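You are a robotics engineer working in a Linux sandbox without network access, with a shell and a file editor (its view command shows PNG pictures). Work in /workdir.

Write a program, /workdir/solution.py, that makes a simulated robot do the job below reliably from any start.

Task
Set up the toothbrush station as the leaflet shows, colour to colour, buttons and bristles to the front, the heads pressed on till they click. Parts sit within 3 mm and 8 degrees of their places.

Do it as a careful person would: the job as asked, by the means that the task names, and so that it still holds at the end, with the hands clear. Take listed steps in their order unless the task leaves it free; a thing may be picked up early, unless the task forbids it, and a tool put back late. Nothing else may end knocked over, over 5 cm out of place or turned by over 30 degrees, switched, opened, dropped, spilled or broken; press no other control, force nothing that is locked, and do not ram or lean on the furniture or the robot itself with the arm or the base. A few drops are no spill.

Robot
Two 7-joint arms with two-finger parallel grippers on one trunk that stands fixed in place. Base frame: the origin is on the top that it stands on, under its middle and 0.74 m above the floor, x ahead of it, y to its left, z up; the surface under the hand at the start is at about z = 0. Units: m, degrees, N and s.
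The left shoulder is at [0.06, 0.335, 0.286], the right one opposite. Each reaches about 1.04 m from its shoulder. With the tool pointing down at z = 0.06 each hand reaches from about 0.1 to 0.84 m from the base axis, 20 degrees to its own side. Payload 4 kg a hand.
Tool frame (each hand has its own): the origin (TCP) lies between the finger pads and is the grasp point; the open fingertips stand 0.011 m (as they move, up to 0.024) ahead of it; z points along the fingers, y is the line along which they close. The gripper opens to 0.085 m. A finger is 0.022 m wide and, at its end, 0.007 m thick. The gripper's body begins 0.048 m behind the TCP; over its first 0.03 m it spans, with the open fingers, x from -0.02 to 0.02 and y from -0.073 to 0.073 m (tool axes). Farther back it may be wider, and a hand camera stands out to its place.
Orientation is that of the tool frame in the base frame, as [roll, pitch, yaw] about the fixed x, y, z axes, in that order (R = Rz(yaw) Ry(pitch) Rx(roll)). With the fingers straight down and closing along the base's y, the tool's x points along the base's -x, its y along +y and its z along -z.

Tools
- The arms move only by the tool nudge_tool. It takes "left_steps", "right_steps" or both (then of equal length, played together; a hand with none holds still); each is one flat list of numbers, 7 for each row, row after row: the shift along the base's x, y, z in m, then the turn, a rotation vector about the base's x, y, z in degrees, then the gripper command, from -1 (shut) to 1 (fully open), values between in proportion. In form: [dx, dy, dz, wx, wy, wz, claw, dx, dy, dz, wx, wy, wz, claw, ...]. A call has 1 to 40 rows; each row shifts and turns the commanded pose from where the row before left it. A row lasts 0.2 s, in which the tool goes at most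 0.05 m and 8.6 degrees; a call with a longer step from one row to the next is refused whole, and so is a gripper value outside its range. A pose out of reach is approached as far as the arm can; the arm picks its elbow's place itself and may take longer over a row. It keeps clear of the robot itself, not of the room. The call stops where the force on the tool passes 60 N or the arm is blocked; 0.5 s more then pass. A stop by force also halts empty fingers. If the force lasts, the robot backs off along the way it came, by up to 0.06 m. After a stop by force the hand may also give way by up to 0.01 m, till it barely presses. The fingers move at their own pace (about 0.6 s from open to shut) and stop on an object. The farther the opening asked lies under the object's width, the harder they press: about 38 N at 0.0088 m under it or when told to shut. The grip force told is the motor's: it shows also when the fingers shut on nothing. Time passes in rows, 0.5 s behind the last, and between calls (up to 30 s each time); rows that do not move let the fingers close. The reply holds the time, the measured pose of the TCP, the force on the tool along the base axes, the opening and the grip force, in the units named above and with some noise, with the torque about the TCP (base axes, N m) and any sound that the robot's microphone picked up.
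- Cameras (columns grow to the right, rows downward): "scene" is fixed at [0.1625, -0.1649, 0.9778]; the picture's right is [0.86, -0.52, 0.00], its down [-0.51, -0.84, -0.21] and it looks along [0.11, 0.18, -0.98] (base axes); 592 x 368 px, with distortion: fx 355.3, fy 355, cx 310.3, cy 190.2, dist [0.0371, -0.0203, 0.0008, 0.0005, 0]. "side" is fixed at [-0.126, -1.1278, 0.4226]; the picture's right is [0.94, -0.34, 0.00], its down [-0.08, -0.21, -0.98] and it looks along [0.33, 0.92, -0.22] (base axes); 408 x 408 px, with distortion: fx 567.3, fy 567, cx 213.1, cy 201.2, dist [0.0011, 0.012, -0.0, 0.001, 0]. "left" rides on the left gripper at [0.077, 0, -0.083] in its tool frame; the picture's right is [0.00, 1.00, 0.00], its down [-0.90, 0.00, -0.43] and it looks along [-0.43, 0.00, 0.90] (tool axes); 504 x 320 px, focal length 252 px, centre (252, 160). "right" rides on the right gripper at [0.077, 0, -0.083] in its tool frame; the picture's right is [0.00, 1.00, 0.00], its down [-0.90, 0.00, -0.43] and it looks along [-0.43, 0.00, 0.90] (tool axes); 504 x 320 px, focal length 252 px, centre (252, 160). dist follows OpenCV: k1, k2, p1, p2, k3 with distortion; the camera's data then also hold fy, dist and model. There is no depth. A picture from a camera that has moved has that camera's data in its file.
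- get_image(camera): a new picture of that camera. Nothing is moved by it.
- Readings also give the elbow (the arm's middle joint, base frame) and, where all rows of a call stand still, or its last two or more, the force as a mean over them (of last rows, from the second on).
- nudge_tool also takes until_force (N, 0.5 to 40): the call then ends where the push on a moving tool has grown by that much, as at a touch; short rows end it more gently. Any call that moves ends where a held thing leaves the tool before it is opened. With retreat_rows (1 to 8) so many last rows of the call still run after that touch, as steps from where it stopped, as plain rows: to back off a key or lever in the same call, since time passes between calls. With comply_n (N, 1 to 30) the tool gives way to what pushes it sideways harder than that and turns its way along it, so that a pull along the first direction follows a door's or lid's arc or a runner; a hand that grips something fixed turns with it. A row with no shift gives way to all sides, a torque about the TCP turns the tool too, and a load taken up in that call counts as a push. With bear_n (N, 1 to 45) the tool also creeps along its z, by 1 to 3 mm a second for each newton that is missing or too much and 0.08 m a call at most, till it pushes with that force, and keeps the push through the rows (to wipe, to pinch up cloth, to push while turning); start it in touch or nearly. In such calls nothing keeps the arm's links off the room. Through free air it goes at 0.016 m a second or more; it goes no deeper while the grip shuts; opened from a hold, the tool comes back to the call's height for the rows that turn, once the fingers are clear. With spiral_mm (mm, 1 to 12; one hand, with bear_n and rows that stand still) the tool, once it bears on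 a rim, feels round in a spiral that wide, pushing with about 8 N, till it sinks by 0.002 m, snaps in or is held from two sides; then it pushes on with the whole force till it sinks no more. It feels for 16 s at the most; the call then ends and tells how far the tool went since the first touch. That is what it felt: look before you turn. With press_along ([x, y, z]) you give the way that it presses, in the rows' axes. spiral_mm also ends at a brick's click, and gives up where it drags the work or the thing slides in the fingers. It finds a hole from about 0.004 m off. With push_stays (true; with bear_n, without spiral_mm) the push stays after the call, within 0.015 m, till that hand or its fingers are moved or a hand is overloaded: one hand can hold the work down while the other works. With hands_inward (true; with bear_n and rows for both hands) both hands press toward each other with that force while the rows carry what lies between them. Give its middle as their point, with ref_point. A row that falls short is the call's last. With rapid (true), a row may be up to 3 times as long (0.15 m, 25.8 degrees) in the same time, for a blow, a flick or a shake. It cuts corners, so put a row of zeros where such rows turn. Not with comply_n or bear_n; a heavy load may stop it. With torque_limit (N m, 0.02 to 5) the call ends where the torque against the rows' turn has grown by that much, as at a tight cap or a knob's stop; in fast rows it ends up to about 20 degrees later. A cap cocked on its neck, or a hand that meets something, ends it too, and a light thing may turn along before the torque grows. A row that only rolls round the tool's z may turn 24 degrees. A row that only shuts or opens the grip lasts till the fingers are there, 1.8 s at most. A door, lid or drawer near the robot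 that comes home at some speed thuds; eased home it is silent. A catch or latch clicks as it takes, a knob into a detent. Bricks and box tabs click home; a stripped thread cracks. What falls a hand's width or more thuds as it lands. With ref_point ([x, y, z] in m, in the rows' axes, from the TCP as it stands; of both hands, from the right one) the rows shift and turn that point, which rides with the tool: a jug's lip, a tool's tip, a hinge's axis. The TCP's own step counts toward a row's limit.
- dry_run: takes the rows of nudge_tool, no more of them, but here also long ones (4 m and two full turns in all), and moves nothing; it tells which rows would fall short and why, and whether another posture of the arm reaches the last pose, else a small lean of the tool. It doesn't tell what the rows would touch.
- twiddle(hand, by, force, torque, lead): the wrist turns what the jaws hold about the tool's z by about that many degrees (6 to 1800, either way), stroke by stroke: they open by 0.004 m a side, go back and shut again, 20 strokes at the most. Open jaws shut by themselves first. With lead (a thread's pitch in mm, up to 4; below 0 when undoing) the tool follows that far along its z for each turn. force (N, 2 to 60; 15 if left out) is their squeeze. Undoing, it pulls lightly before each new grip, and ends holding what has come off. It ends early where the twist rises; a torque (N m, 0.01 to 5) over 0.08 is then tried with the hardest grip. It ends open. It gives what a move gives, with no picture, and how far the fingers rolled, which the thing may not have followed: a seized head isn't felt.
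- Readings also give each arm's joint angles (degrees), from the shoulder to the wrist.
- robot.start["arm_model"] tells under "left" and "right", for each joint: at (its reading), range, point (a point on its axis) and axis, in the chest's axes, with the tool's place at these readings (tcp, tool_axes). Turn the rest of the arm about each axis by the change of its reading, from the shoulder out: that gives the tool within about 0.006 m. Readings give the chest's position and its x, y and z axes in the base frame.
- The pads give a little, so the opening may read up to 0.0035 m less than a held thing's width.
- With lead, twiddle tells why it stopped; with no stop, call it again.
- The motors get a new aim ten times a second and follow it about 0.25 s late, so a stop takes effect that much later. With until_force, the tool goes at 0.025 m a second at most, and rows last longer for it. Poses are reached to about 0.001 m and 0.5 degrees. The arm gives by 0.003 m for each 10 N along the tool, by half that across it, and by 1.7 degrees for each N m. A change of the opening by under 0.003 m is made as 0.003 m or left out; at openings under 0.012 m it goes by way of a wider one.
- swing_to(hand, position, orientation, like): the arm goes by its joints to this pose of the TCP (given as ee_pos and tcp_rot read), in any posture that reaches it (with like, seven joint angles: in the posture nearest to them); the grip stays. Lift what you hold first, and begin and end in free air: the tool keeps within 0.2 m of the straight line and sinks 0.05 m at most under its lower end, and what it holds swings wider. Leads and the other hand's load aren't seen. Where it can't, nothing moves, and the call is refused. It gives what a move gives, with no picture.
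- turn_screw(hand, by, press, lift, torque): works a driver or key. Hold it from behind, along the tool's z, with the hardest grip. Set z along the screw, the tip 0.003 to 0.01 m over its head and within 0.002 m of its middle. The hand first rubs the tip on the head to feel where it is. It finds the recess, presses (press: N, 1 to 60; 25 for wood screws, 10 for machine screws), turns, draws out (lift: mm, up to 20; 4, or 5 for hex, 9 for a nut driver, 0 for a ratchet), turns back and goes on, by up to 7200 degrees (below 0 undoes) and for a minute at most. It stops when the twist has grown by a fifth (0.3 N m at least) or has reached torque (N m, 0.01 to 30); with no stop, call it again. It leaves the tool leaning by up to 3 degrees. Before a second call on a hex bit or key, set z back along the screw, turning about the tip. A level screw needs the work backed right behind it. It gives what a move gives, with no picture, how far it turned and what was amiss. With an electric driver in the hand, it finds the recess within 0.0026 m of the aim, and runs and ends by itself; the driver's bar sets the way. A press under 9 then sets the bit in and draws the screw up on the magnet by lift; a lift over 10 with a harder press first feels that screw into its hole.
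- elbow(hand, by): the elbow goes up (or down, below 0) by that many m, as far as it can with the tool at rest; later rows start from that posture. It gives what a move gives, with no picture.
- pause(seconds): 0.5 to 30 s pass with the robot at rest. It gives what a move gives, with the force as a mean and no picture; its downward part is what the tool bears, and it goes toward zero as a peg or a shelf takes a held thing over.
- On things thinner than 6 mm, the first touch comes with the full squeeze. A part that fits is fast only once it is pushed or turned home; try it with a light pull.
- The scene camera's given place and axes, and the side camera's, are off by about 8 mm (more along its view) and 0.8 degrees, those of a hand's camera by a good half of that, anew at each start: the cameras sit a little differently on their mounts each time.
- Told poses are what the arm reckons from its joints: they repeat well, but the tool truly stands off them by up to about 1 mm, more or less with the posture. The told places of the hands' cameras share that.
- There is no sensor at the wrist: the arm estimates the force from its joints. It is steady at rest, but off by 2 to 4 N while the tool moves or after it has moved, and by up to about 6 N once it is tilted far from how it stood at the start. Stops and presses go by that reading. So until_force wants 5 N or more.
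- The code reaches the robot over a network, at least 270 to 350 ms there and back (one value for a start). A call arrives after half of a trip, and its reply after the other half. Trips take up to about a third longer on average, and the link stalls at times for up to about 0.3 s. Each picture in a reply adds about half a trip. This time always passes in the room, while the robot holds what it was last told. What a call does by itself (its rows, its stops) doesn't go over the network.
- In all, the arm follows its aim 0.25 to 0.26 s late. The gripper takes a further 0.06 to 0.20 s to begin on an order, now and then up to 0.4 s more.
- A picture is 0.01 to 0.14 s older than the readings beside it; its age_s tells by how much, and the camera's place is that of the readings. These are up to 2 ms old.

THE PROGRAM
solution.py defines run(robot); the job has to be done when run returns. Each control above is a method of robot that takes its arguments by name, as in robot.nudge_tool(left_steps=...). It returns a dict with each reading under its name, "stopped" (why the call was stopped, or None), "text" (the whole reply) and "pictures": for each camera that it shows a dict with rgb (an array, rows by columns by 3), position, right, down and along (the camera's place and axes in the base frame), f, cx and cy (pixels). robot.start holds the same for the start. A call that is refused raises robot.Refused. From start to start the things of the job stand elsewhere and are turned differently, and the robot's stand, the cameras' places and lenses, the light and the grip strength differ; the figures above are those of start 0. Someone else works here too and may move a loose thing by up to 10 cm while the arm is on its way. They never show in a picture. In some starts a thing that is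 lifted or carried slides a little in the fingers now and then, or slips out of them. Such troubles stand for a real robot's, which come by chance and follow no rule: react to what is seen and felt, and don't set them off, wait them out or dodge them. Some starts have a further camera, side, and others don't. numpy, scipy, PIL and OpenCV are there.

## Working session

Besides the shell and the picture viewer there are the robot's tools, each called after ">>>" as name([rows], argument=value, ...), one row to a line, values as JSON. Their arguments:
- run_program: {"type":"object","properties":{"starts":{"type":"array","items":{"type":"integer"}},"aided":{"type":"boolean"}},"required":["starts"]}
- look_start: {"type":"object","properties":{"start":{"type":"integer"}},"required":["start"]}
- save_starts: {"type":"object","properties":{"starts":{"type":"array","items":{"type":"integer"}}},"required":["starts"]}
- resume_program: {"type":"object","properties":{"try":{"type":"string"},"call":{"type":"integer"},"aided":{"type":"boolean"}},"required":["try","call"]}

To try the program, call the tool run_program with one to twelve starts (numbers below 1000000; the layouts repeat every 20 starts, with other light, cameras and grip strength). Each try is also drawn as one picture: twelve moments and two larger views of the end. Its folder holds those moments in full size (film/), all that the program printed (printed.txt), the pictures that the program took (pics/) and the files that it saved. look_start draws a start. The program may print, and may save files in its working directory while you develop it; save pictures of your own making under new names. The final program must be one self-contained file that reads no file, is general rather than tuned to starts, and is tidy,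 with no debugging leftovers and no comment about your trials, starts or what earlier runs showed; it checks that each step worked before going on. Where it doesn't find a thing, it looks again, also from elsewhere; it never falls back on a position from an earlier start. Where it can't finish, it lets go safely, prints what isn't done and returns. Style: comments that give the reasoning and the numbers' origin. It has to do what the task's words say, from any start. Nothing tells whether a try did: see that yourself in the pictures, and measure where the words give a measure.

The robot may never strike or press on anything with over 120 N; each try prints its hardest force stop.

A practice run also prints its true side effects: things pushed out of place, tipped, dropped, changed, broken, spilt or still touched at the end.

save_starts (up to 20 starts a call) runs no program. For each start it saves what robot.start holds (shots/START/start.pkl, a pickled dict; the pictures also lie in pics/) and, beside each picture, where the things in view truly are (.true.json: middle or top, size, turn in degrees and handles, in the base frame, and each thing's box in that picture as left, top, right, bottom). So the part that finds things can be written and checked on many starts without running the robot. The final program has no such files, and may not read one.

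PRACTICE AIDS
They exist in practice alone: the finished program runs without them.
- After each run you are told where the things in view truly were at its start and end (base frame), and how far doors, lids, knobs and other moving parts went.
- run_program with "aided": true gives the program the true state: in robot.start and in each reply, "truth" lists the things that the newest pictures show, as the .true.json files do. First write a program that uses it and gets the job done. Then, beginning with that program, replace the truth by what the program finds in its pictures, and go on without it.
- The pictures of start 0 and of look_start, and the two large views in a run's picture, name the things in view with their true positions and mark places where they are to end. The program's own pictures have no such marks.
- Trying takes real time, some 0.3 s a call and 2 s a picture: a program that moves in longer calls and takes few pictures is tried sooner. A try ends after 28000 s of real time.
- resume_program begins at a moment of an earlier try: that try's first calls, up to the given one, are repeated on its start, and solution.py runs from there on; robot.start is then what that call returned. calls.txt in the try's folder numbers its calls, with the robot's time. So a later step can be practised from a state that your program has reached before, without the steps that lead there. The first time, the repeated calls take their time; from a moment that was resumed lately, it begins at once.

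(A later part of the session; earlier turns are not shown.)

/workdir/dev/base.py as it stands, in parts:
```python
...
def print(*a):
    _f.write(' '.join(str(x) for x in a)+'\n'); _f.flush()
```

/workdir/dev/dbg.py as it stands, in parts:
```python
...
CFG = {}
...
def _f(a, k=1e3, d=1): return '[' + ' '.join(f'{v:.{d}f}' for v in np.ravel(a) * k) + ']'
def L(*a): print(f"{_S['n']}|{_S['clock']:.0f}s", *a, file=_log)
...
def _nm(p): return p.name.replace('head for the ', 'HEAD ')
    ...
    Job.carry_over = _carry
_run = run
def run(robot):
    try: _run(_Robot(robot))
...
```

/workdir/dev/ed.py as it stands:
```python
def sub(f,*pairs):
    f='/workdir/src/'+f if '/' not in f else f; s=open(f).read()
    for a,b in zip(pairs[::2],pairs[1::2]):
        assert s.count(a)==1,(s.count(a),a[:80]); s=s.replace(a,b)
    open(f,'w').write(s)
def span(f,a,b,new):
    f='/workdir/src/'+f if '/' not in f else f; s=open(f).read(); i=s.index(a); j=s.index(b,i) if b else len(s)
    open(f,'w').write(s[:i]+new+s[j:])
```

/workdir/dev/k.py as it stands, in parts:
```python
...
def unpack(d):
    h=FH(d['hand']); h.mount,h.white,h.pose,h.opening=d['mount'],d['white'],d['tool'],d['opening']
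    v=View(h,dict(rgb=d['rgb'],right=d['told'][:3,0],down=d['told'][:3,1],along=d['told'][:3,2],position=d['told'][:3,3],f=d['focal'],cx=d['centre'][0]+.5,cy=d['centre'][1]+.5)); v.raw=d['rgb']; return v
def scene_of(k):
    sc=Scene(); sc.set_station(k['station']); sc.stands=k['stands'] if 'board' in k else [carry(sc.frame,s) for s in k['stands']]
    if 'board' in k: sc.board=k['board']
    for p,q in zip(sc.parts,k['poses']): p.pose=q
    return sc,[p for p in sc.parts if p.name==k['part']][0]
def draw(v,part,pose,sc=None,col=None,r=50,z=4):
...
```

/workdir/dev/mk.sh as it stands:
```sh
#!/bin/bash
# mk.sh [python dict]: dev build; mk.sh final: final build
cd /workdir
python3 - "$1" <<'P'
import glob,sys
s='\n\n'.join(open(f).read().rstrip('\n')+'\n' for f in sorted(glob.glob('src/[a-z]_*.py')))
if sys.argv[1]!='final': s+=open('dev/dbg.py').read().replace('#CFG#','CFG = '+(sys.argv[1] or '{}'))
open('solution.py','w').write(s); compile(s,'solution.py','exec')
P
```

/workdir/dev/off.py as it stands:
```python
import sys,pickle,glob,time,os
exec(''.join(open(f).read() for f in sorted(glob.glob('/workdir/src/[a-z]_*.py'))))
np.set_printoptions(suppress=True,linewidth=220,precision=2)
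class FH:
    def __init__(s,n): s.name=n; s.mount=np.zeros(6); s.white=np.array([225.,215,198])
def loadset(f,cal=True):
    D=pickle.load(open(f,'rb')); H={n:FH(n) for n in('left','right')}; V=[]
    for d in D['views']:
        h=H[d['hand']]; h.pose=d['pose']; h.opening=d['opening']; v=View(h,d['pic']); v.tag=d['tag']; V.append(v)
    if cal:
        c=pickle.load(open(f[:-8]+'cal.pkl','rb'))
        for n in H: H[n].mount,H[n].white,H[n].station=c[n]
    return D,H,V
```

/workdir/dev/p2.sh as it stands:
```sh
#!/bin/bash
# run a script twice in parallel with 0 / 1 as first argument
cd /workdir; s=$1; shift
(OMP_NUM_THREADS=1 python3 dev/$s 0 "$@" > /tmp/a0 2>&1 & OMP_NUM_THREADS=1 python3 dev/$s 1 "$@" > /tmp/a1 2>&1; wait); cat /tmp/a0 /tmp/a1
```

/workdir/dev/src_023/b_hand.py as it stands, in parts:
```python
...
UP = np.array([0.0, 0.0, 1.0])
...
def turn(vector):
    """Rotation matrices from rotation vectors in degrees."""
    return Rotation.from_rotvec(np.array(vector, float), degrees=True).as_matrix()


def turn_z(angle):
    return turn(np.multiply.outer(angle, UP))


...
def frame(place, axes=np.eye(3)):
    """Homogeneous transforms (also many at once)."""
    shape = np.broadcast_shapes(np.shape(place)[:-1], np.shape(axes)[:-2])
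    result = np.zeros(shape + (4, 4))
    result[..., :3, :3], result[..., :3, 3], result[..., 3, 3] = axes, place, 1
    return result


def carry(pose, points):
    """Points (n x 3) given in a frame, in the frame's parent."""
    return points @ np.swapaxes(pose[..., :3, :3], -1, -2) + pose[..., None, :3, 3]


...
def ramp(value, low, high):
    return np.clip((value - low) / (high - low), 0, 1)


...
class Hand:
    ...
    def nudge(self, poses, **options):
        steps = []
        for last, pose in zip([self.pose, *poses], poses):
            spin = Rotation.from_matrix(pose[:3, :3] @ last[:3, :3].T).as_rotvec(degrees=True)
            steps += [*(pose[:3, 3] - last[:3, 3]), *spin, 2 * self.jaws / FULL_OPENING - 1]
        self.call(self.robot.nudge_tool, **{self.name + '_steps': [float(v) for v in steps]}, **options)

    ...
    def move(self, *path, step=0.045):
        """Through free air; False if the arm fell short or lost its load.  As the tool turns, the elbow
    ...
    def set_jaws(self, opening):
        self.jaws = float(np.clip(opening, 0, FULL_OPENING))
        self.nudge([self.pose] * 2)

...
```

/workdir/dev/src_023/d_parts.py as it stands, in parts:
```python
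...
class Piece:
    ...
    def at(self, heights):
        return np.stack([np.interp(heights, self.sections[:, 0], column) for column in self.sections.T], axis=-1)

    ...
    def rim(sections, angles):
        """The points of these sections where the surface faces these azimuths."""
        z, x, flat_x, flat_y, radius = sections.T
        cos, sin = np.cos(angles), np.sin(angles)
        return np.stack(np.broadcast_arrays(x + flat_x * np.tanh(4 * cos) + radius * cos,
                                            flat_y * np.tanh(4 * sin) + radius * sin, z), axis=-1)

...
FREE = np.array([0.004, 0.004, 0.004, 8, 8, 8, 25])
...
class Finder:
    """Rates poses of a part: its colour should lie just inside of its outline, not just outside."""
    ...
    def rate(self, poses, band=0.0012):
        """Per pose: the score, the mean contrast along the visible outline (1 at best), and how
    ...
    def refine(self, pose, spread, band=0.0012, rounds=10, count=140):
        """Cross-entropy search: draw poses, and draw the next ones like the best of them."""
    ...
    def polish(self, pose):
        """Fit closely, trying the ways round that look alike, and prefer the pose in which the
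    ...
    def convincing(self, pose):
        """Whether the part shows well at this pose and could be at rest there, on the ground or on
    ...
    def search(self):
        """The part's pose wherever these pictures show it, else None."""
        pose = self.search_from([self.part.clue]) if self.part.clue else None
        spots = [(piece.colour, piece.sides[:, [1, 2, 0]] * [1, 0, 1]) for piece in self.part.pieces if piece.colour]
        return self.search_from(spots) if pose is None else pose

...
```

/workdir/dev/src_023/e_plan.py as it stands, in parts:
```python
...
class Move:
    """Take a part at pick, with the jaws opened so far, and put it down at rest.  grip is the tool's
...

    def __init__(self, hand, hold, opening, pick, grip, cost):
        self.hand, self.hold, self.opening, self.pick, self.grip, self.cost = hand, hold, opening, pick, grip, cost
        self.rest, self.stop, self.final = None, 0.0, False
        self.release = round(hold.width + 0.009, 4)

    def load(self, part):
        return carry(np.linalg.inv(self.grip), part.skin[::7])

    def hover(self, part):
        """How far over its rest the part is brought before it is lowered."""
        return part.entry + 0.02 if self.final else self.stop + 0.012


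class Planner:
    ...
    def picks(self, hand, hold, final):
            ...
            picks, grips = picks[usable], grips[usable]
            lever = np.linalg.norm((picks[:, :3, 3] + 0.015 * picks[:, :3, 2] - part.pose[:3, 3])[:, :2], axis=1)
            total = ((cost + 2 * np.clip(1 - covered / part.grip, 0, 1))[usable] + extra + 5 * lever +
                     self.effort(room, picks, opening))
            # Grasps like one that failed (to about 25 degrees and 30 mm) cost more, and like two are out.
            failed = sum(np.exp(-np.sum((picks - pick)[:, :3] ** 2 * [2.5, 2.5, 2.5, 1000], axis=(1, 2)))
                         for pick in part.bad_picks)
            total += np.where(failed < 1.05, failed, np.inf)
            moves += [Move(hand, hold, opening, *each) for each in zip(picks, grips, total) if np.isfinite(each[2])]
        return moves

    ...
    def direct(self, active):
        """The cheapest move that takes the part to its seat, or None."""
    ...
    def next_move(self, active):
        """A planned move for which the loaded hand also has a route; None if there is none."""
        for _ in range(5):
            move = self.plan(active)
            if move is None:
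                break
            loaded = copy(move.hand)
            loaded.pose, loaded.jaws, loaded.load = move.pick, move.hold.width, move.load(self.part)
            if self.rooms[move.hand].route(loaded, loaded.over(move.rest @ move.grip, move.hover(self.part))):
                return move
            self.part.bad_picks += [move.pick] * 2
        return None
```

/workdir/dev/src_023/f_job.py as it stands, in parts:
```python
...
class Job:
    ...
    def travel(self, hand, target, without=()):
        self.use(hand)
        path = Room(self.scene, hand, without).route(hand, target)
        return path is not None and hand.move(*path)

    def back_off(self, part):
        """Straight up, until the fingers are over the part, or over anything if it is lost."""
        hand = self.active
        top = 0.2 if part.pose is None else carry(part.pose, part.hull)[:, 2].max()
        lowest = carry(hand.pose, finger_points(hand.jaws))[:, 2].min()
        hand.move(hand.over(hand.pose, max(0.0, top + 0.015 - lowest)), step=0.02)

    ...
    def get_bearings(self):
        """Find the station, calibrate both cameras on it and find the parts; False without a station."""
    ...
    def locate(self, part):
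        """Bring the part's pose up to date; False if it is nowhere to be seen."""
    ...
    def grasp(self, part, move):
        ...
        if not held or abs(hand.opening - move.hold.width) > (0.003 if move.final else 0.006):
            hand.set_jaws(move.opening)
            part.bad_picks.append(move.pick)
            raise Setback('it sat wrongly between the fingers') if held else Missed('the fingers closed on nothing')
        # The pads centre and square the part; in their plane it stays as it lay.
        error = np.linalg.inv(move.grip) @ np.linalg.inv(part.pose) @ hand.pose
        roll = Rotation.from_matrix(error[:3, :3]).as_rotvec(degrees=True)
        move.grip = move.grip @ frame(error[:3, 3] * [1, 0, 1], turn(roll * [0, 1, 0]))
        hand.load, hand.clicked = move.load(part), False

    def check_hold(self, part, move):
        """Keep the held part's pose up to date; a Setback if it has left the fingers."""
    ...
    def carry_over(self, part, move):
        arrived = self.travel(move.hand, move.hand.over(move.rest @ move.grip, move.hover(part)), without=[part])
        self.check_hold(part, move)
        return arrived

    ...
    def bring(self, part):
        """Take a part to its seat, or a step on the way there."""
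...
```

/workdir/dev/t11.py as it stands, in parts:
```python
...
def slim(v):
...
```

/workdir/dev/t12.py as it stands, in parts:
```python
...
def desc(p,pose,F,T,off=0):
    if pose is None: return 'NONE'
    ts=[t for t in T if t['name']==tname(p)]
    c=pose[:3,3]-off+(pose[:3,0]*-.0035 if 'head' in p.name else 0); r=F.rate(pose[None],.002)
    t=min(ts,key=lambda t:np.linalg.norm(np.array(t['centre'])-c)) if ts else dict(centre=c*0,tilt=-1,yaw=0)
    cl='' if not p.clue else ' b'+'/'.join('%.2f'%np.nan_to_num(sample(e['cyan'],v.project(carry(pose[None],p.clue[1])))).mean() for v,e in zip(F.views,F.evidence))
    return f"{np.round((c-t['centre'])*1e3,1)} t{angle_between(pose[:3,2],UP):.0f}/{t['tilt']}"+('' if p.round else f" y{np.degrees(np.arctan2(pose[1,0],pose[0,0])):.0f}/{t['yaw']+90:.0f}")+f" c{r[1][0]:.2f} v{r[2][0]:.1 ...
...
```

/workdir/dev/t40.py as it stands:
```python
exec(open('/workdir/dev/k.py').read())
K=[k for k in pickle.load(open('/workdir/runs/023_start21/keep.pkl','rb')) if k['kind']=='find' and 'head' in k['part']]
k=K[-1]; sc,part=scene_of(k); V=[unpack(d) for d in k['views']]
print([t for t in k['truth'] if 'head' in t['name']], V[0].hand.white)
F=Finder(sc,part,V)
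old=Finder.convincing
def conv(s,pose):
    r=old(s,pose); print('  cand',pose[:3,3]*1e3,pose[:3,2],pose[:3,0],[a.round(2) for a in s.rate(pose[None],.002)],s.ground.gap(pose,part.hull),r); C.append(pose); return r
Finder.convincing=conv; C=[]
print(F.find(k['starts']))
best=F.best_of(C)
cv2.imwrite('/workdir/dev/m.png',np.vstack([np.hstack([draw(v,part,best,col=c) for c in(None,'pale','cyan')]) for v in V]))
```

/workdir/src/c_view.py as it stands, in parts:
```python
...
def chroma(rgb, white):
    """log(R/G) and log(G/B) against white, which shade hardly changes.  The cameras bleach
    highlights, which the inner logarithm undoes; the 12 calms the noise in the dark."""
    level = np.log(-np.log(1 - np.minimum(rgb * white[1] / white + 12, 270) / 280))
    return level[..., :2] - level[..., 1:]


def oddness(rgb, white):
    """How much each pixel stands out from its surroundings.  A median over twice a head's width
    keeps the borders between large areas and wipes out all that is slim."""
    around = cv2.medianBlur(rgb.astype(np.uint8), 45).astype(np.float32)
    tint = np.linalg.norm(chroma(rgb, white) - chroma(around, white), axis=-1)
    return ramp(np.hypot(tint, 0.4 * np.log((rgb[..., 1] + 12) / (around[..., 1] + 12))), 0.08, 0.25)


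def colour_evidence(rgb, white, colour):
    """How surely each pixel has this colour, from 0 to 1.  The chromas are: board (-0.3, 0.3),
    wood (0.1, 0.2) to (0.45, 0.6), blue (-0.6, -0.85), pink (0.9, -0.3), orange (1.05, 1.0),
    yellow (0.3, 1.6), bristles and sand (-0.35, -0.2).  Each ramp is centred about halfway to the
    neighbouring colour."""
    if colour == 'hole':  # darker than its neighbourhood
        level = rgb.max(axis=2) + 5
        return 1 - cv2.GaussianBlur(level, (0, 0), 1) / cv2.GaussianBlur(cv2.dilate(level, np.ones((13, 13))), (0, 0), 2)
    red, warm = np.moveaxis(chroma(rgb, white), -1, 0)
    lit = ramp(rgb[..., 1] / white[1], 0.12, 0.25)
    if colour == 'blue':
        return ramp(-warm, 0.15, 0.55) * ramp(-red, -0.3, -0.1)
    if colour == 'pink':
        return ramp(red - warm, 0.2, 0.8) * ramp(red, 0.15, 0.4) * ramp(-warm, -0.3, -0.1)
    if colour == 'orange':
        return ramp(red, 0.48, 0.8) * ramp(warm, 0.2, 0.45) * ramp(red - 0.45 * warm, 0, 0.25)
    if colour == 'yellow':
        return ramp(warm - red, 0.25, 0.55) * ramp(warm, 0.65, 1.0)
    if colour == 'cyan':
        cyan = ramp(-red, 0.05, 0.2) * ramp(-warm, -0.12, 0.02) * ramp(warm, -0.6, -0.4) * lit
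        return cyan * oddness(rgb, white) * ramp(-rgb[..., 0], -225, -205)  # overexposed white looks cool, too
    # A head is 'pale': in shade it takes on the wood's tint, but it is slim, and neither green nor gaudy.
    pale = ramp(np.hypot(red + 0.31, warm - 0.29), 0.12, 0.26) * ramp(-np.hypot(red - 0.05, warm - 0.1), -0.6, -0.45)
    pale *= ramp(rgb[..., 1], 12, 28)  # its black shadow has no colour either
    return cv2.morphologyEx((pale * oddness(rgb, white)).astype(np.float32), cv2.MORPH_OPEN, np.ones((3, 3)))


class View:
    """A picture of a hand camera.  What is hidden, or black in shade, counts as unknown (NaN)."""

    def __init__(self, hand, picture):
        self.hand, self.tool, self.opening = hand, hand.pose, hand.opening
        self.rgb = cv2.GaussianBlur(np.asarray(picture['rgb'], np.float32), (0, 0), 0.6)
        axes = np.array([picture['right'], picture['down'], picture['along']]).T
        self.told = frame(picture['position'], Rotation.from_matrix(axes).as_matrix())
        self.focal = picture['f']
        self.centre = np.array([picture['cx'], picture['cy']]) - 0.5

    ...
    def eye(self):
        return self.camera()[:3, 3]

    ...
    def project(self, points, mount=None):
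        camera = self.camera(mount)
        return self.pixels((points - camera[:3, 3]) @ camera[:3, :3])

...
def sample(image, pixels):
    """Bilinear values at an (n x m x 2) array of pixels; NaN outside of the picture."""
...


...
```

View /workdir/dev/m.png

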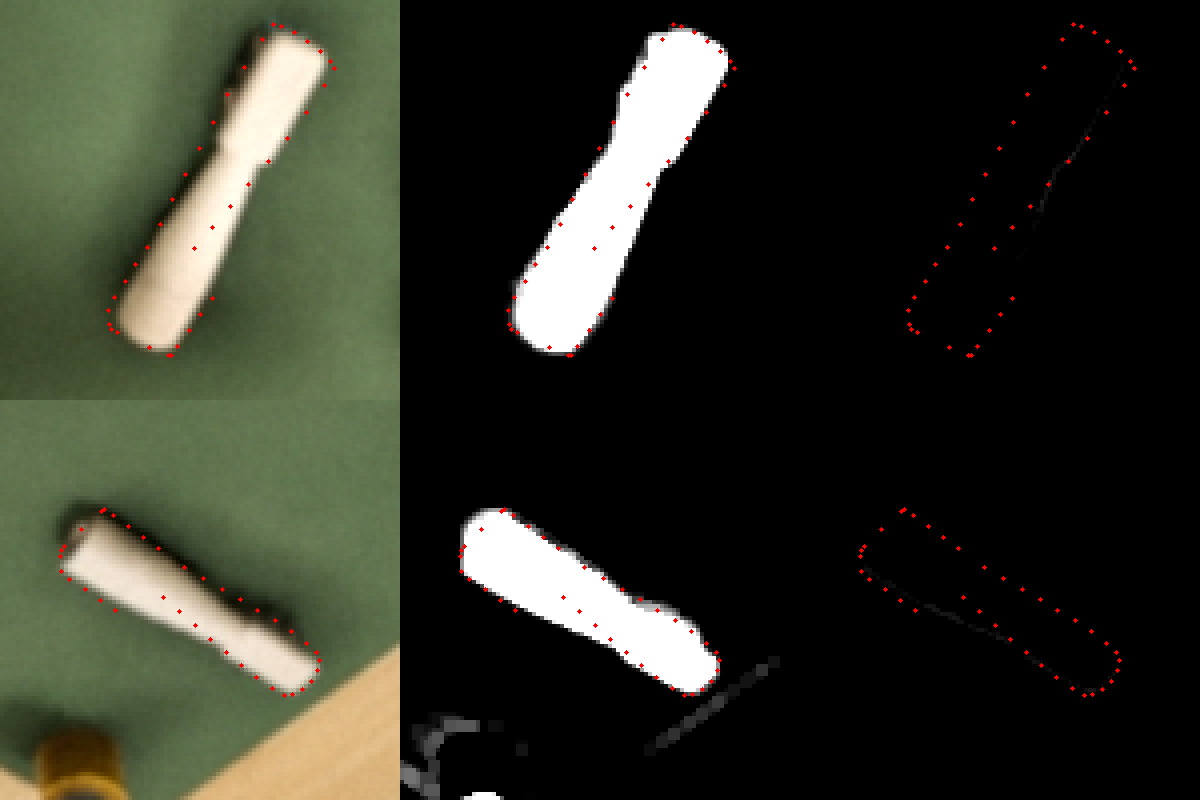

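```bash
cd /workdir; cat >> dev/t40.py <<'E'
Finder.convincing=old
flip=best@frame([0,0,0],turn([180,0,0])); Q=[]
for s in (0,90,180,270):
    q=flip@frame([0,0,0],turn_z(s)); q4=F.refine(q,FREE*.4,.002,4); q=F.refine(F.refine(q,FREE*.5,.002,8),FREE*.2); Q.append(q)
    print(s,F.rate(q4[None])[0],q[:3,3]*1e3,q[:3,2],q[:3,0],[a.round(2) for a in F.rate(q[None])],[a.round(2) for a in F.rate(q[None],.002)],F.convincing(q))
print('wrong',F.rate(best[None]))
q=max(Q,key=lambda q:q[2,0])
cv2.imwrite('/workdir/dev/m.png',np.vstack([np.hstack([draw(v,part,q,col=c) for c in(None,'pale','cyan')]) for v in V]))
E
OMP_NUM_THREADS=1 python3 dev/t40.py | tail -5
```

```text
0 [0.36] [ 310.71 -235.88   20.21] [ 0.15 -0.98  0.13] [0.75 0.2  0.63] [array([0.49]), array([0.63]), array([2.])] [array([0.67]), array([0.71]), array([2.])] True
90 [0.41] [ 307.4  -236.83   21.77] [ 0.11 -0.99  0.09] [-0.11  0.08  0.99] [array([0.53]), array([0.65]), array([2.])] [array([0.65]), array([0.71]), array([2.])] True
180 [0.32] [ 304.64 -235.09   18.47] [ 0.04 -1.    0.07] [-0.95 -0.02  0.32] [array([0.41]), array([0.59]), array([2.])] [array([0.59]), array([0.68]), array([2.])] False
270 [0.45] [ 309.03 -235.7    15.86] [ 0.09 -1.   -0.03] [ 0.11  0.04 -0.99] [array([0.56]), array([0.66]), array([2.])] [array([0.72]), array([0.74]), array([2.])] False
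wrong (array([0.66]), array([0.71]), array([2.]))
```

View /workdir/dev/m.png

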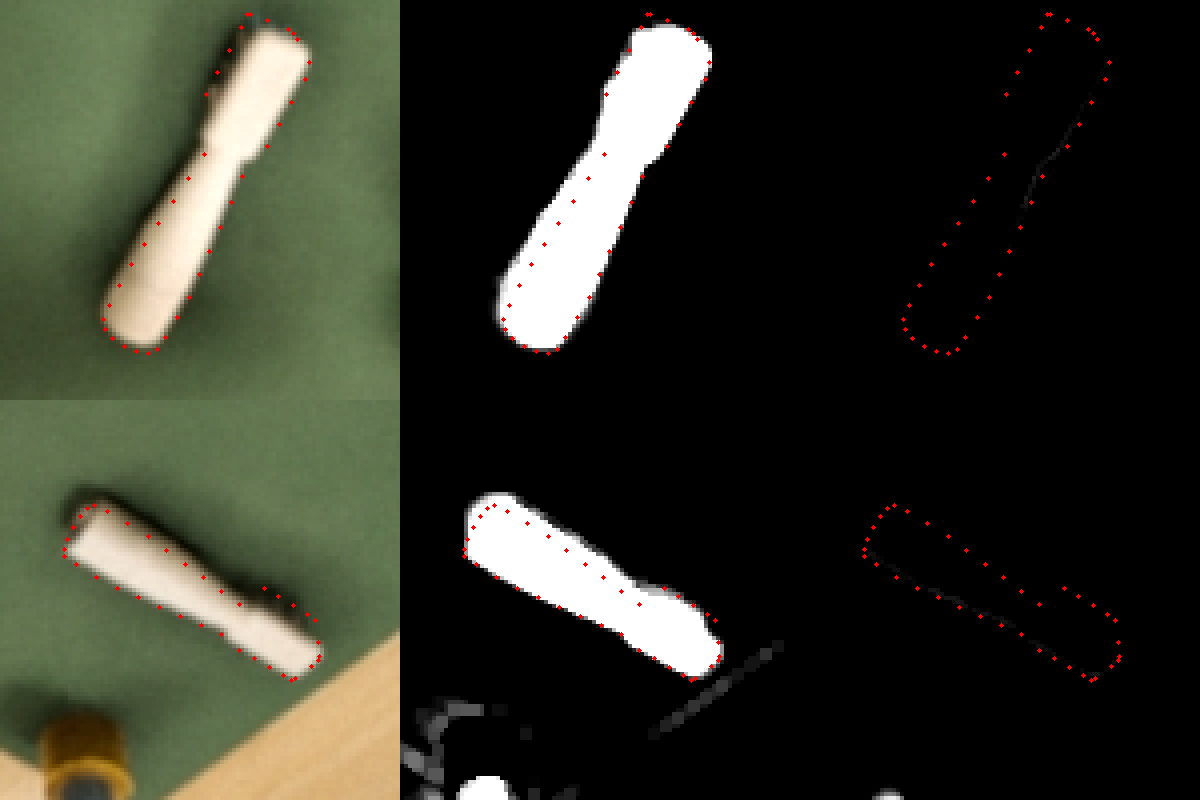

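```bash
cd /workdir; cat dev/t12.py; echo ----; cat dev/t29.py; ls runs/*/keep.pkl | wc -l
```

```text
# first sightings
exec(open('/workdir/dev/k.py').read())
import re
def tname(p): return 'sonic brush head' if 'head' in p.name else 'sand timer' if 'timer' in p.name else p.name.replace(' ',' brush ')
def desc(p,pose,F,T,off=0):
    if pose is None: return 'NONE'
    ts=[t for t in T if t['name']==tname(p)]
    c=pose[:3,3]-off+(pose[:3,0]*-.0035 if 'head' in p.name else 0); r=F.rate(pose[None],.002)
    t=min(ts,key=lambda t:np.linalg.norm(np.array(t['centre'])-c)) if ts else dict(centre=c*0,tilt=-1,yaw=0)
    cl='' if not p.clue else ' b'+'/'.join('%.2f'%np.nan_to_num(sample(e['cyan'],v.project(carry(pose[None],p.clue[1])))).mean() for v,e in zip(F.views,F.evidence))
    return f"{np.round((c-t['centre'])*1e3,1)} t{angle_between(pose[:3,2],UP):.0f}/{t['tilt']}"+('' if p.round else f" y{np.degrees(np.arctan2(pose[1,0],pose[0,0])):.0f}/{t['yaw']+90:.0f}")+f" c{r[1][0]:.2f} v{r[2][0]:.1f}"+cl
def all_truth(s):
    T={}
    for f in glob.glob(f'/workdir/shots/{s%20}/pics/*.true.json')+glob.glob(f'/workdir/shots/{s%20}/*.true.json'):
        j=json.load(open(f)); j=j['things'] if isinstance(j,dict) else j
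        for t in j: T[t['name'],tuple(t['centre'])]=t
    return list(T.values())
def first_sets():
    for f in sorted(glob.glob('/workdir/runs/011_*/data.pkl')):
        D,H,V=loadset(f); yield f[14:-9],[V[i] for i in(0,1,3,6,7,9)],(H['left'].station+H['right'].station)/2,D['truth']
    for d in sorted(glob.glob('/workdir/runs/014_*')):
        l=[x for x in open(d+'/log.txt') if 'bearings' in x][0]; st,ml,wl,mr,wr=[np.array(x.split(),float) for x in re.findall(r'\[([^\]]*)\]',l)]
        fs=[f[:-5] for f in sorted(glob.glob(d+'/pics/*.json')) if not re.search('000_|true',f)][:12]
        yield d[14:],[from_pic(fs[i],*((mr/1e3,wr) if i<6 else (ml/1e3,wl)),.085) for i in (0,1,2,4,6,7,8,10)],st,all_truth(int(d.split('start')[1]))
if __name__=='__main__':
  for n,(name,V,st,T) in enumerate(first_sets()):
    if n%2!=int(sys.argv[1]): continue
    sc=Scene(); sc.set_station(st); print(name,'station',[round(match_station(v,st,.004,.001,(0,))[0],2) for v in V])
    for p in sc.parts:
        t0=time.time(); F=Finder(sc,p,V); p.pose=F.search(); s=desc(p,p.pose,F,T)
        e=999 if p.pose is None else np.abs(np.array(s[1:s.index(']')].split(),float)).max()
        if 'head' in p.name or e>2.5: print('  ',p.name[:8],s,f'{time.time()-t0:.1f}s',flush=True)
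----
exec(open('/workdir/dev/t12.py').read().split("if __name__")[0])
def err(s): return 999 if s=='NONE' else np.abs(np.array(s[1:s.index(']')].split(),float)).max()
mode=sys.argv[2]; n=0; cnt=0
for d in sorted(sum([glob.glob('/workdir/runs/'+g) for g in sys.argv[3:]],[]))[int(sys.argv[1])::2]:
    name=d.split('/')[-1][4:]; T0=all_truth(int(d.split('start')[1]))
    if not os.path.exists(d+'/keep.pkl'): continue
    if mode=='first':
        l=[x for x in open(d+'/log.txt') if 'bearings' in x][0]; st,ml,wl,mr,wr=[np.array(x.split(),float) for x in re.findall(r'\[([^\]]*)\]',l)]
        fs=[f[:-5] for f in sorted(glob.glob(d+'/pics/*.json')) if not re.search('000_|true',f)][:12]
        V=[from_pic(fs[i],*((mr/1e3,wr) if i<6 else (ml/1e3,wl)),.085) for i in (0,1,2,4,6,7,8,10)]; sc=Scene(); sc.set_station(st)
        for p in sc.parts:
            F=Finder(sc,p,V); p.pose=F.search(); s=desc(p,p.pose,F,T0); cnt+=1
            if err(s)>2.5 or 'timer' in p.name: print(name,p.name,s,flush=True)
        continue
    for i,k in enumerate(k for k in pickle.load(open(d+'/keep.pkl','rb')) if k['kind']=='find'):
        sc,p=scene_of(k); V=[unpack(v) for v in k['views']]; cnt+=1
        if mode=='find':
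            F=Finder(sc,p,V); s=desc(p,F.find(k['starts']),F,k['truth']); m=re.search(r't(\d+)/(\d+)',s)
            if err(s)>1.8 or 'timer' in p.name or min(abs(int(m[1])-int(m[2])),abs(180-int(m[1])-int(m[2])))>4: print(name,i,p.name,s,flush=True)
        elif i%3==0:
            for q in (sc.rings[i//3%3],sc.heads[i//3%3],sc.timer):
                known=q.pose; F=Finder(sc,q,V); r=F.search()
                if r is not None and (known is None or np.linalg.norm(r[:3,3]-known[:3,3])>.012): print(name,i,q.name,(r[:3,3]*1e3).round(),desc(q,r,F,T0),flush=True)
print('of',cnt)
22
```

```bash
cd /workdir; cat > dev/t41.py <<'E'
exec(open('/workdir/dev/t12.py').read().split("if __name__")[0])
K=[k for r in('023_start21','023_start33') for k in pickle.load(open(f'/workdir/runs/{r}/keep.pkl','rb')) if k['kind']=='find' and 'head' in k['part']]
rows=[]
for i,k in enumerate(K):
    if k['starts'][0][2,2]>.5: continue
    sc,p=scene_of(k); V=[unpack(d) for d in k['views']]; F=Finder(sc,p,V); q=F.polish(F.refine(k['starts'][0],FREE*.7,.003,5))
    if not F.convincing(q): continue
    for v in V:
        # rectify: plane through the axis facing the eye
        e=carry(np.linalg.inv(q),v.eye[None])[0]; a=np.arctan2(e[1],e[0]); side=np.array([-np.sin(a),np.cos(a),0])
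        z,s=np.meshgrid(np.arange(-.042,.042,.0002),np.arange(-.018,.018,.0002))
        im=sample(v.raw.astype(np.float32),v.project(carry(q,(z[...,None]*UP+s[...,None]*side).reshape(-1,3))).reshape(*z.shape,2))
        im=np.ascontiguousarray(np.nan_to_num(im)[...,::-1]).astype(np.uint8)
        for pc in p.pieces:
            for sg in(-1,1):
                pts=pc.rim(pc.at(np.linspace(*pc.sections[[0,-1],0],12)),np.array(a+sg*np.pi/2))
                for u in pts: cv2.circle(im,(int((u[2]+.042)/.0002),int((u@side+.018)/.0002)),1,(0,0,255),-1)
        rows.append(im)
    if len(rows)>=18: break
cv2.imwrite('/workdir/dev/m.png',np.vstack([np.hstack(rows[i:i+3]) for i in range(0,18,3)]))
E
OMP_NUM_THREADS=1 python3 dev/t41.py
```

```text
(no output)
```

View /workdir/dev/m.png

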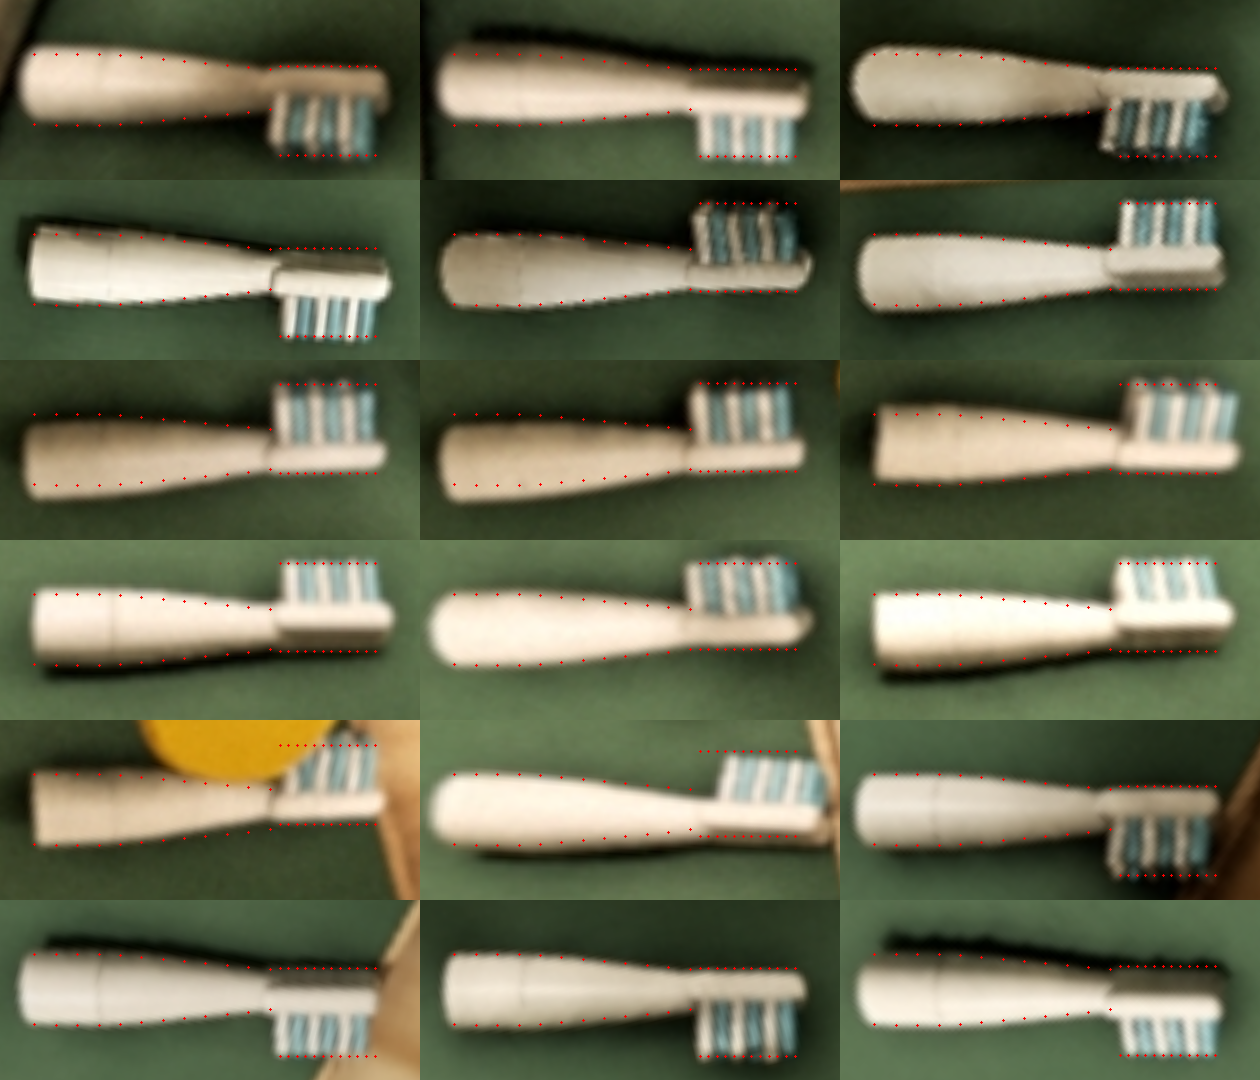

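```bash
cd /workdir; cat > dev/t42.py <<'E'
# head benchmark: t42.py 0|1 variant...
exec(open('/workdir/dev/t12.py').read().split("if __name__")[0])
cache='/workdir/dev/heads.pkl'
if not os.path.exists(cache) or sys.argv[2]=='make':
    K=[]
    for f in sorted(glob.glob('/workdir/runs/0[12]*/keep.pkl')):
        for i,k in enumerate(pickle.load(open(f,'rb'))):
            if k['kind']=='find' and 'head' in k['part'] and 'board' in k and f[14:17]>'015': k['tag']=f[14:-9]+':%d'%i; K.append(k)
    if sys.argv[1]=='0': pickle.dump(K,open(cache,'wb')); print(len(K))
    sys.exit()
K=pickle.load(open(cache,'rb'))[int(sys.argv[1])::2]
SRC=''.join(open(f).read() for f in sorted(glob.glob('/workdir/src/[a-z]_*.py')))
VAR=eval(open('/workdir/dev/variants.py').read())
for name in sys.argv[2:]:
    s=SRC
    for w in name.split('+'):
        for a,b in zip(VAR[w][::2],VAR[w][1::2]): assert a in s,a; s=s.replace(a,b)
    exec(s); R=[]
    for k in K:
        sc,p=scene_of(k); V=[unpack(d) for d in k['views']]; F=Finder(sc,p,V)
        ts=[t for t in k['truth'] if 'head' in t['name']]; st=k['starts'][0]
        t=min(ts,key=lambda t:np.linalg.norm(t['centre']-st[:3,3]))
        if np.linalg.norm(t['centre']-st[:3,3])>.06: continue
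        q=F.polish(F.refine(st,FREE*.7,.003,5))
        if not F.convincing(q) or np.linalg.norm(q[:3,3]-t['centre'])>.01: q=F.search()
        if q is None: print(name,k['tag'],'NONE',t['centre'],t['tilt']); continue
        t=min(ts,key=lambda t:np.linalg.norm(t['centre']-q[:3,3])); e=(q[:3,3]-.0035*q[:3,0]-t['centre'])*1e3
        dy=(np.degrees(np.arctan2(q[1,0],q[0,0]))-t['yaw']-90+180)%360-180 if t['tilt']<5 else 0
        R.append([t['tilt']>5,np.linalg.norm(e[:2]),abs(e[2]),abs(dy),F.rate(q[None],.002)[1][0]])
        if np.linalg.norm(e)>3 or abs(dy)>20: print(name,k['tag'],desc(p,q,F,k['truth']))
    R=np.array(R)
    for ly in(0,1): a=R[R[:,0]==ly,1:]; print('##',name,'lying' if ly else 'upright',len(a),'mean',a.mean(0),'max',a.max(0),'min c %.2f'%a[:,3].min(),flush=True)
E
cat > dev/variants.py <<'E'
dict(old=[],
stem=["((-0.035, 0.007), (-0.022, 0.0072), (0.012, 0.004))","((-0.035, 0.0072), (-0.014, 0.0072), (0, 0.006), (0.012, 0.004))","(0.014, 0.033)]","(0.014, 0.034)]"],
rel=["pale *= ramp(rgb[..., 1], 12, 28)","pale *= ramp(rgb[..., 1], 12, 28) * ramp(rgb[..., 1] / (cv2.medianBlur(rgb[..., 1].astype(np.uint8), 45) + 1.0), 0.3, 0.55)"],
rel2=["pale *= ramp(rgb[..., 1], 12, 28)","pale *= ramp(rgb[..., 1], 12, 28) * ramp(rgb[..., 1] / np.clip(cv2.medianBlur(rgb[..., 1].astype(np.uint8), 45), 1.0, 0.45 * white[1]), 0.45, 0.8)"],
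)
E
dev/p2.sh t42.py make; time dev/p2.sh t42.py old stem stem+rel stem+rel2 | sort -s -k1,2
```

```text
107
## old upright 29 mean [0.91 0.   1.89 0.86] max [1.84 0.   9.78 0.93] min c 0.69
## old lying 18 mean [1.29 0.99 0.   0.82] max [2.6  6.14 0.   0.96] min c 0.62
## old upright 30 mean [0.92 0.   1.87 0.86] max [2.23 0.   8.66 0.94] min c 0.55
## old lying 17 mean [1.02 0.53 0.   0.84] max [1.98 1.41 0.   0.96] min c 0.69
## stem upright 29 mean [0.93 0.1  2.88 0.86] max [ 1.89  1.99 12.92  0.94] min c 0.75
## stem lying 18 mean [3.66 0.91 0.   0.85] max [47.39  6.46  0.    0.94] min c 0.52
## stem upright 31 mean [7.16 5.37 7.96 0.84] max [192.93 166.37 152.8    0.93] min c 0.51
## stem lying 18 mean [1.16 0.67 0.   0.86] max [3.47 3.92 0.   0.96] min c 0.54
## stem+rel upright 29 mean [0.94 0.1  2.74 0.85] max [ 1.9   1.99 13.24  0.93] min c 0.77
## stem+rel lying 18 mean [1.12 1.02 0.   0.88] max [1.89 6.46 0.   0.96] min c 0.73
## stem+rel upright 31 mean [8.17 4.88 2.81 0.82] max [223.08 151.2    7.81   0.9 ] min c 0.51
## stem+rel lying 19 mean [1.03 0.48 0.   0.88] max [2.02 1.72 0.   0.95] min c 0.73
## stem+rel2 upright 29 mean [0.95 0.1  2.83 0.81] max [ 1.94  1.99 13.4   0.9 ] min c 0.71
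## stem+rel2 lying 18 mean [1.13 0.96 0.   0.88] max [1.89 6.46 0.   0.96] min c 0.72
## stem+rel2 upright 30 mean [1.   0.   2.97 0.79] max [2.24 0.   8.34 0.87] min c 0.51
## stem+rel2 lying 19 mean [1.01 0.5  0.   0.87] max [1.98 1.4  0.   0.95] min c 0.74
old 022_start30:10 NONE [0.362, -0.145, 0.044] 0
old 022_start30:15 NONE [0.298, 0.044, 0.187] 1
old 022_start30:5 [-1.8 -0.1  6.1] t94/94 y14/14 c0.70 v2.0 b0.62/0.06
old 023_start21:34 [-0.2 -1.1  3. ] t85/91 y68/-32 c0.69 v1.8 b0.05/0.41
old 023_start21:35 NONE [0.308, -0.238, 0.017] 84
old 023_start33:34 NONE [0.409, -0.164, 0.033] 53
old 023_start33:36 NONE [0.409, -0.164, 0.033] 53
stem 022_start30:10 NONE [0.362, -0.145, 0.044] 0
stem 022_start30:15 [ 177.    76.8 -166.4] t106/1 y-153/0 c0.67 v1.0 b0.84/0.00
stem 022_start30:5 [-1.2  0.3  6.5] t95/94 y14/14 c0.71 v2.0 b0.61/0.05
stem 023_start21:30 [-47.3  -3.3   0.7] t92/91 y96/-9 c0.52 v1.3 b0.89/0.78
stem 023_start21:35 NONE [0.308, -0.238, 0.017] 84
stem 023_start33:34 [ 1.  -3.3  3.9] t49/53 y-19/5 c0.54 v2.0 b0.03/0.35
stem 023_start33:36 NONE [0.409, -0.164, 0.033] 53
stem+rel 022_start30:10 NONE [0.362, -0.145, 0.044] 0
stem+rel 022_start30:15 [ 173.5  140.2 -151.2] t18/1 y-2/0 c0.61 v1.0 b0.96/0.00
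stem+rel 022_start30:5 [-1.2  0.3  6.5] t95/94 y14/14 c0.76 v2.0 b0.61/0.05
stem+rel 023_start33:34 NONE [0.409, -0.164, 0.033] 53
stem+rel2 022_start30:10 NONE [0.362, -0.145, 0.044] 0
stem+rel2 022_start30:15 NONE [0.298, 0.044, 0.187] 1
stem+rel2 022_start30:5 [-1.2  0.3  6.5] t95/94 y14/14 c0.74 v2.0 b0.60/0.05
stem+rel2 023_start33:34 NONE [0.409, -0.164, 0.033] 53
real	2m19.244s
user	4m8.952s
sys	0m1.743s
```

```bash
cd /workdir; python3 - <<'E'
exec(open('dev/ed.py').read())
span('c_view.py','def oddness','def colour_evidence','')
span('c_view.py',"    if colour == 'cyan':\n","class View:",'''    # A head's colours are common ones, so they count only where they stand out from their surroundings.
    # A median over twice a head's width keeps the borders between large areas and wipes out all that is slim.
    around = cv2.medianBlur(rgb.astype(np.uint8), 45).astype(np.float32)
    tint = np.linalg.norm(chroma(rgb, white) - chroma(around, white), axis=-1)
    brighter = (rgb[..., 1] + 12) / (around[..., 1] + 12)
    odd = ramp(np.hypot(tint, 0.4 * np.log(brighter)), 0.08, 0.25)
    if colour == 'cyan':
        cyan = ramp(-red, 0.05, 0.2) * ramp(-warm, -0.12, 0.02) * ramp(warm, -0.6, -0.4)
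        lit = ramp(rgb[..., 1] / white[1], 0.12, 0.25)
        return cyan * odd * lit * ramp(-rgb[..., 0], -225, -205)  # overexposed white looks cool, too
    # The stem is 'pale': in shade it takes on the wood's tint, but it is neither green nor gaudy.
    pale = ramp(np.hypot(red + 0.31, warm - 0.29), 0.12, 0.26) * ramp(-np.hypot(red - 0.05, warm - 0.1), -0.6, -0.45)
    pale *= ramp(rgb[..., 1], 12, 28) * ramp(brighter, 0.36, 0.6)  # its dark shadow has no colour either
    return cv2.morphologyEx((pale * odd).astype(np.float32), cv2.MORPH_OPEN, np.ones((3, 3)))


''')
sub('c_view.py',"    lit = ramp(rgb[..., 1] / white[1], 0.12, 0.25)\n    if colour == 'blue'","    if colour == 'blue'")
sub('d_parts.py',"((-0.035, 0.007), (-0.022, 0.0072), (0.012, 0.004))","((-0.035, 0.0072), (-0.014, 0.0072), (0, 0.006), (0.012, 0.004))","(0.014, 0.033)]","(0.014, 0.034)]")
sub('e_plan.py',"""    def __init__(self, hand, hold, opening, pick, grip, cost):
        self.hand, self.hold, self.opening, self.pick, self.grip, self.cost = hand, hold, opening, pick, grip, cost
        self.rest, self.stop, self.final = None, 0.0, False
        self.release = round(hold.width + 0.009, 4)

    def load(self, part):
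        return carry(np.linalg.inv(self.grip), part.skin[::7])

    def hover(self, part):
        \"\"\"How far over its rest the part is brought before it is lowered.\"\"\"
        return part.entry + 0.02 if self.final else self.stop + 0.012
""","""    def __init__(self, hand, part, hold, opening, pick, grip, cost):
        self.hand, self.part, self.hold, self.opening = hand, part, hold, opening
        self.pick, self.grip, self.cost = pick, grip, cost
        self.rest, self.stop, self.final = None, 0.0, False

    @property
    def load(self):
        return carry(np.linalg.inv(self.grip), self.part.skin[::7])

    @property
    def release(self):
        \"\"\"The opening with which the fingers can rise past the whole part, a head's bristles included.\"\"\"
        return round(2 * abs(self.load[:, 1]).max() + 0.009, 3)

    @property
    def hover(self):
        \"\"\"How far over its rest the part is brought before it is lowered.\"\"\"
        return self.part.entry + 0.02 if self.final else self.stop + 0.012
""","Move(hand, hold, opening, *each)","Move(hand, part, hold, opening, *each)","move.load(self.part)","move.load","move.hover(self.part)","move.hover")
sub('f_job.py',"move.load(part)","move.load","move.hover(part)","move.hover")
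sub('/workdir/dev/dbg.py',"move.hover(part)","move.hover")
E
grep -n "hover(\|\.load(" dev/t7.py dev/t22.py dev/t31.py | head; dev/p2.sh t42.py old; cat dev/t7.py | head -30
```

```text
dev/t7.py:4:st=pickle.load(open('/workdir/shots/8/start.pkl','rb'))
old 022_start30:5 [-1.2  0.3  6.5] t95/94 y14/14 c0.75 v2.0 b0.61/0.05
old 022_start30:10 NONE [0.362, -0.145, 0.044] 0
## old upright 29 mean [0.94 0.1  2.76 0.85] max [ 1.89  2.   13.33  0.93] min c 0.77
## old lying 18 mean [1.15 0.97 0.   0.88] max [1.88 6.46 0.   0.95] min c 0.73
old 022_start30:15 [  19.1  130.2 -116.6] t23/1 y29/0 c0.53 v1.7 b0.96/0.82
old 023_start33:34 NONE [0.409, -0.164, 0.033] 53
## old upright 31 mean [5.21 3.76 3.82 0.82] max [131.64 116.6   29.49   0.9 ] min c 0.52
## old lying 19 mean [1.   0.52 0.   0.88] max [2.02 1.64 0.   0.95] min c 0.72
# offline planner test on the true layouts
exec(open('/workdir/dev/off.py').read())
import re
st=pickle.load(open('/workdir/shots/8/start.pkl','rb'))
Rb=type('R',(),dict(start=st))()
def layout(n):
    b=open('/workdir/dev/tr.txt').read().split('--- ')[1+n].strip().split('\n')[1:]
    T=[(m[1],np.array(eval(m[2])),float(m[4]),float(m[5])) for m in (re.match(r'\s*(.*?) (\[.*?\]) (\[.*?\]) (\S+) (\S+)',l) for l in b)]
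    sc=Scene(); S=[t for t in T if 'station' in t[0]][0][1]; sc.set_station([S[0],S[1],0]); hs=list(sc.heads)
    for name,c,yaw,tilt in T:
        if 'head' in name: p=hs.pop(0); p.pose=frame(c+[.0035,0,0])
        elif 'handle' in name or 'ring' in name or 'timer' in name:
            p=[p for p in sc.parts if p.name==name.replace(' brush','')][0]; R=np.eye(3)
            if 0<tilt<180: R=turn([0,-tilt,0]) if not (n==10 and 'timer' in name) else turn([tilt,0,0])
            if 'ring' in name and tilt==90: R=turn_z(yaw)@R
            p.pose=frame(c,R)
            if tilt in(0,90,180): p.pose=raised(p.pose,-sc.ground().gap(p.pose,p.hull))
        else: continue
        if p.stand is not None: sc.stands.append(p.stand+np.r_[p.pose[:2,3],0])
    return sc
def say(m,p):
    h=m.hand; a=h.coordinates(m.pick); b=h.coordinates(m.rest@m.grip)
    return f"{h.name[0]}{p.holds.index(m.hold)}{'' if m.final else '*'} {lean_of(m.pick):.0f}/{a[5]:.0f}>{lean_of(m.rest@m.grip):.0f}/{b[5]:.0f} c{getattr(m,'total',m.cost):.1f}"
if __name__=='__main__':
  for n in map(int,sys.argv[1:]):
    sc=layout(n); H=[Hand(Rb,'left'),Hand(Rb,'right')]; act=H[0]; H[0].wall=sc.wall; out=[]; t0=time.time()
    for p in sc.parts:
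        for k in range(3):
            m=Planner(sc,H,p).next_move(act)
            if m is None: out.append(p.name+' NONE'); break
```

```bash
cd /workdir; python3 - <<'E'
exec(open('dev/ed.py').read())
sub('/workdir/dev/dbg.py',"_run = run\n",'''if CFG.get('standup'):  # drop heads (or other parts) on purpose and stand them up again
    def _probe(s):
        s.get_bearings(); rng = np.random.default_rng(int(abs(s.hands[0].mount[0]) * 1e9)); kinds = CFG.get('kinds', ['heads'])
        for k in range(CFG['standup']):
            group = getattr(s.scene, kinds[k % len(kinds)]); part = group[k % 3] if isinstance(group, list) else group; part.bad_picks = []
            try:
                if not s.locate(part): L('! PROBE lost'); continue
                if part.pose[2, 2] > .9:
                    pl = Planner(s.scene, s.hands, part); move = pl.direct(s.active); s.grasp(part, move); hand = move.hand
                    for _ in range(20):
                        t = hand.pose.copy(); t[:3, 3] = [s.scene.station[0] + rng.uniform(-.08, .1), s.scene.station[1] + rng.uniform(.1, .28) * np.sign(part.pose[1, 3] - s.scene.station[1]), .2]
                        t = t @ frame([0, 0, 0], turn([rng.uniform(-8, 8), rng.uniform(-8, 8), 0]))
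                        if s.travel(hand, t, [part]): break
                    hand.set_jaws(.04); hand.nudge([hand.pose] * 4); L('! TEST DROP', _nm(part), _f(hand.pose[:3, 3], 1e3, 0)); s.check_hold(part, move)
            except Setback: s.back_off(part)
            for n in range(5):
                try:
                    if not s.locate(part): L('! PROBE lost'); break
                    if part.pose[2, 2] > .9: L('! PROBE upright after', n); break
                    s.bring(part)
                except Setback: s.back_off(part)
        return []
    Job.run = _probe
_run = run
''')
E
dev/mk.sh "dict(keep=1,limit=2400,standup=8)"; python3 dev/t7.py 0 7 10 19 2>&1 | cut -c1-250
```

```text
0 7s l0 0/180>0/180 c-0.0 z0.03 | l0 0/180>0/180 c-0.0 z0.03 | l0 0/180>0/180 c-0.0 z0.03 | l0 0/0>0/0 c-0.0 z0.17 | l0 0/15>0/15 c-0.0 z0.17 | r0 5/180>5/180 c0.3 z0.18 | r0 0/180>0/180 c-0.0 z0.17 | r0 0/180>0/180 c-0.0 z0.17 | r0 0/180>0/180 c-0.0
7 9s l0 0/180>0/180 c-0.0 z0.03 | l0 0/180>0/180 c0.1 z0.03 | l0 0/180>0/180 c-0.0 z0.03 | r0 0/135>0/135 c0.1 z0.17 | l0* 15/369>60/75 c1.3 z0.03 | l0 0/60>0/60 c-0.0 z0.17 | l0 5/150>5/150 c0.3 z0.17 | r0 0/180>0/180 c0.1 z0.17 | r0 0/180>0/180 c-0
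10 4s l0 0/180>0/180 c-0.0 z0.03 | l0 0/180>0/180 c0.1 z0.03 | l0 0/180>0/180 c0.1 z0.03 | l0 35/180>35/180 c1.3 z0.18 | l0 47/99>45/45 c1.7 z0.17 | l0 30/180>30/180 c1.5 z0.18 | r0 0/180>0/180 c0.1 z0.17 | r0 0/180>0/180 c-0.0 z0.17 | r0 0/180>0/180
19 9s l0 0/180>0/180 c-0.0 z0.03 | l0 0/180>0/180 c0.1 z0.03 | l0 0/180>0/180 c-0.0 z0.03 | l0* 16/97>16/187 c0.3 z0.02 | l0 35/186>55/30 c0.6 z0.16 | r0 0/165>0/165 c0.1 z0.18 | l0 15/195>15/195 c0.7 z0.18 | r0 0/180>0/180 c0.1 z0.17 | r0 0/180>0/18
```

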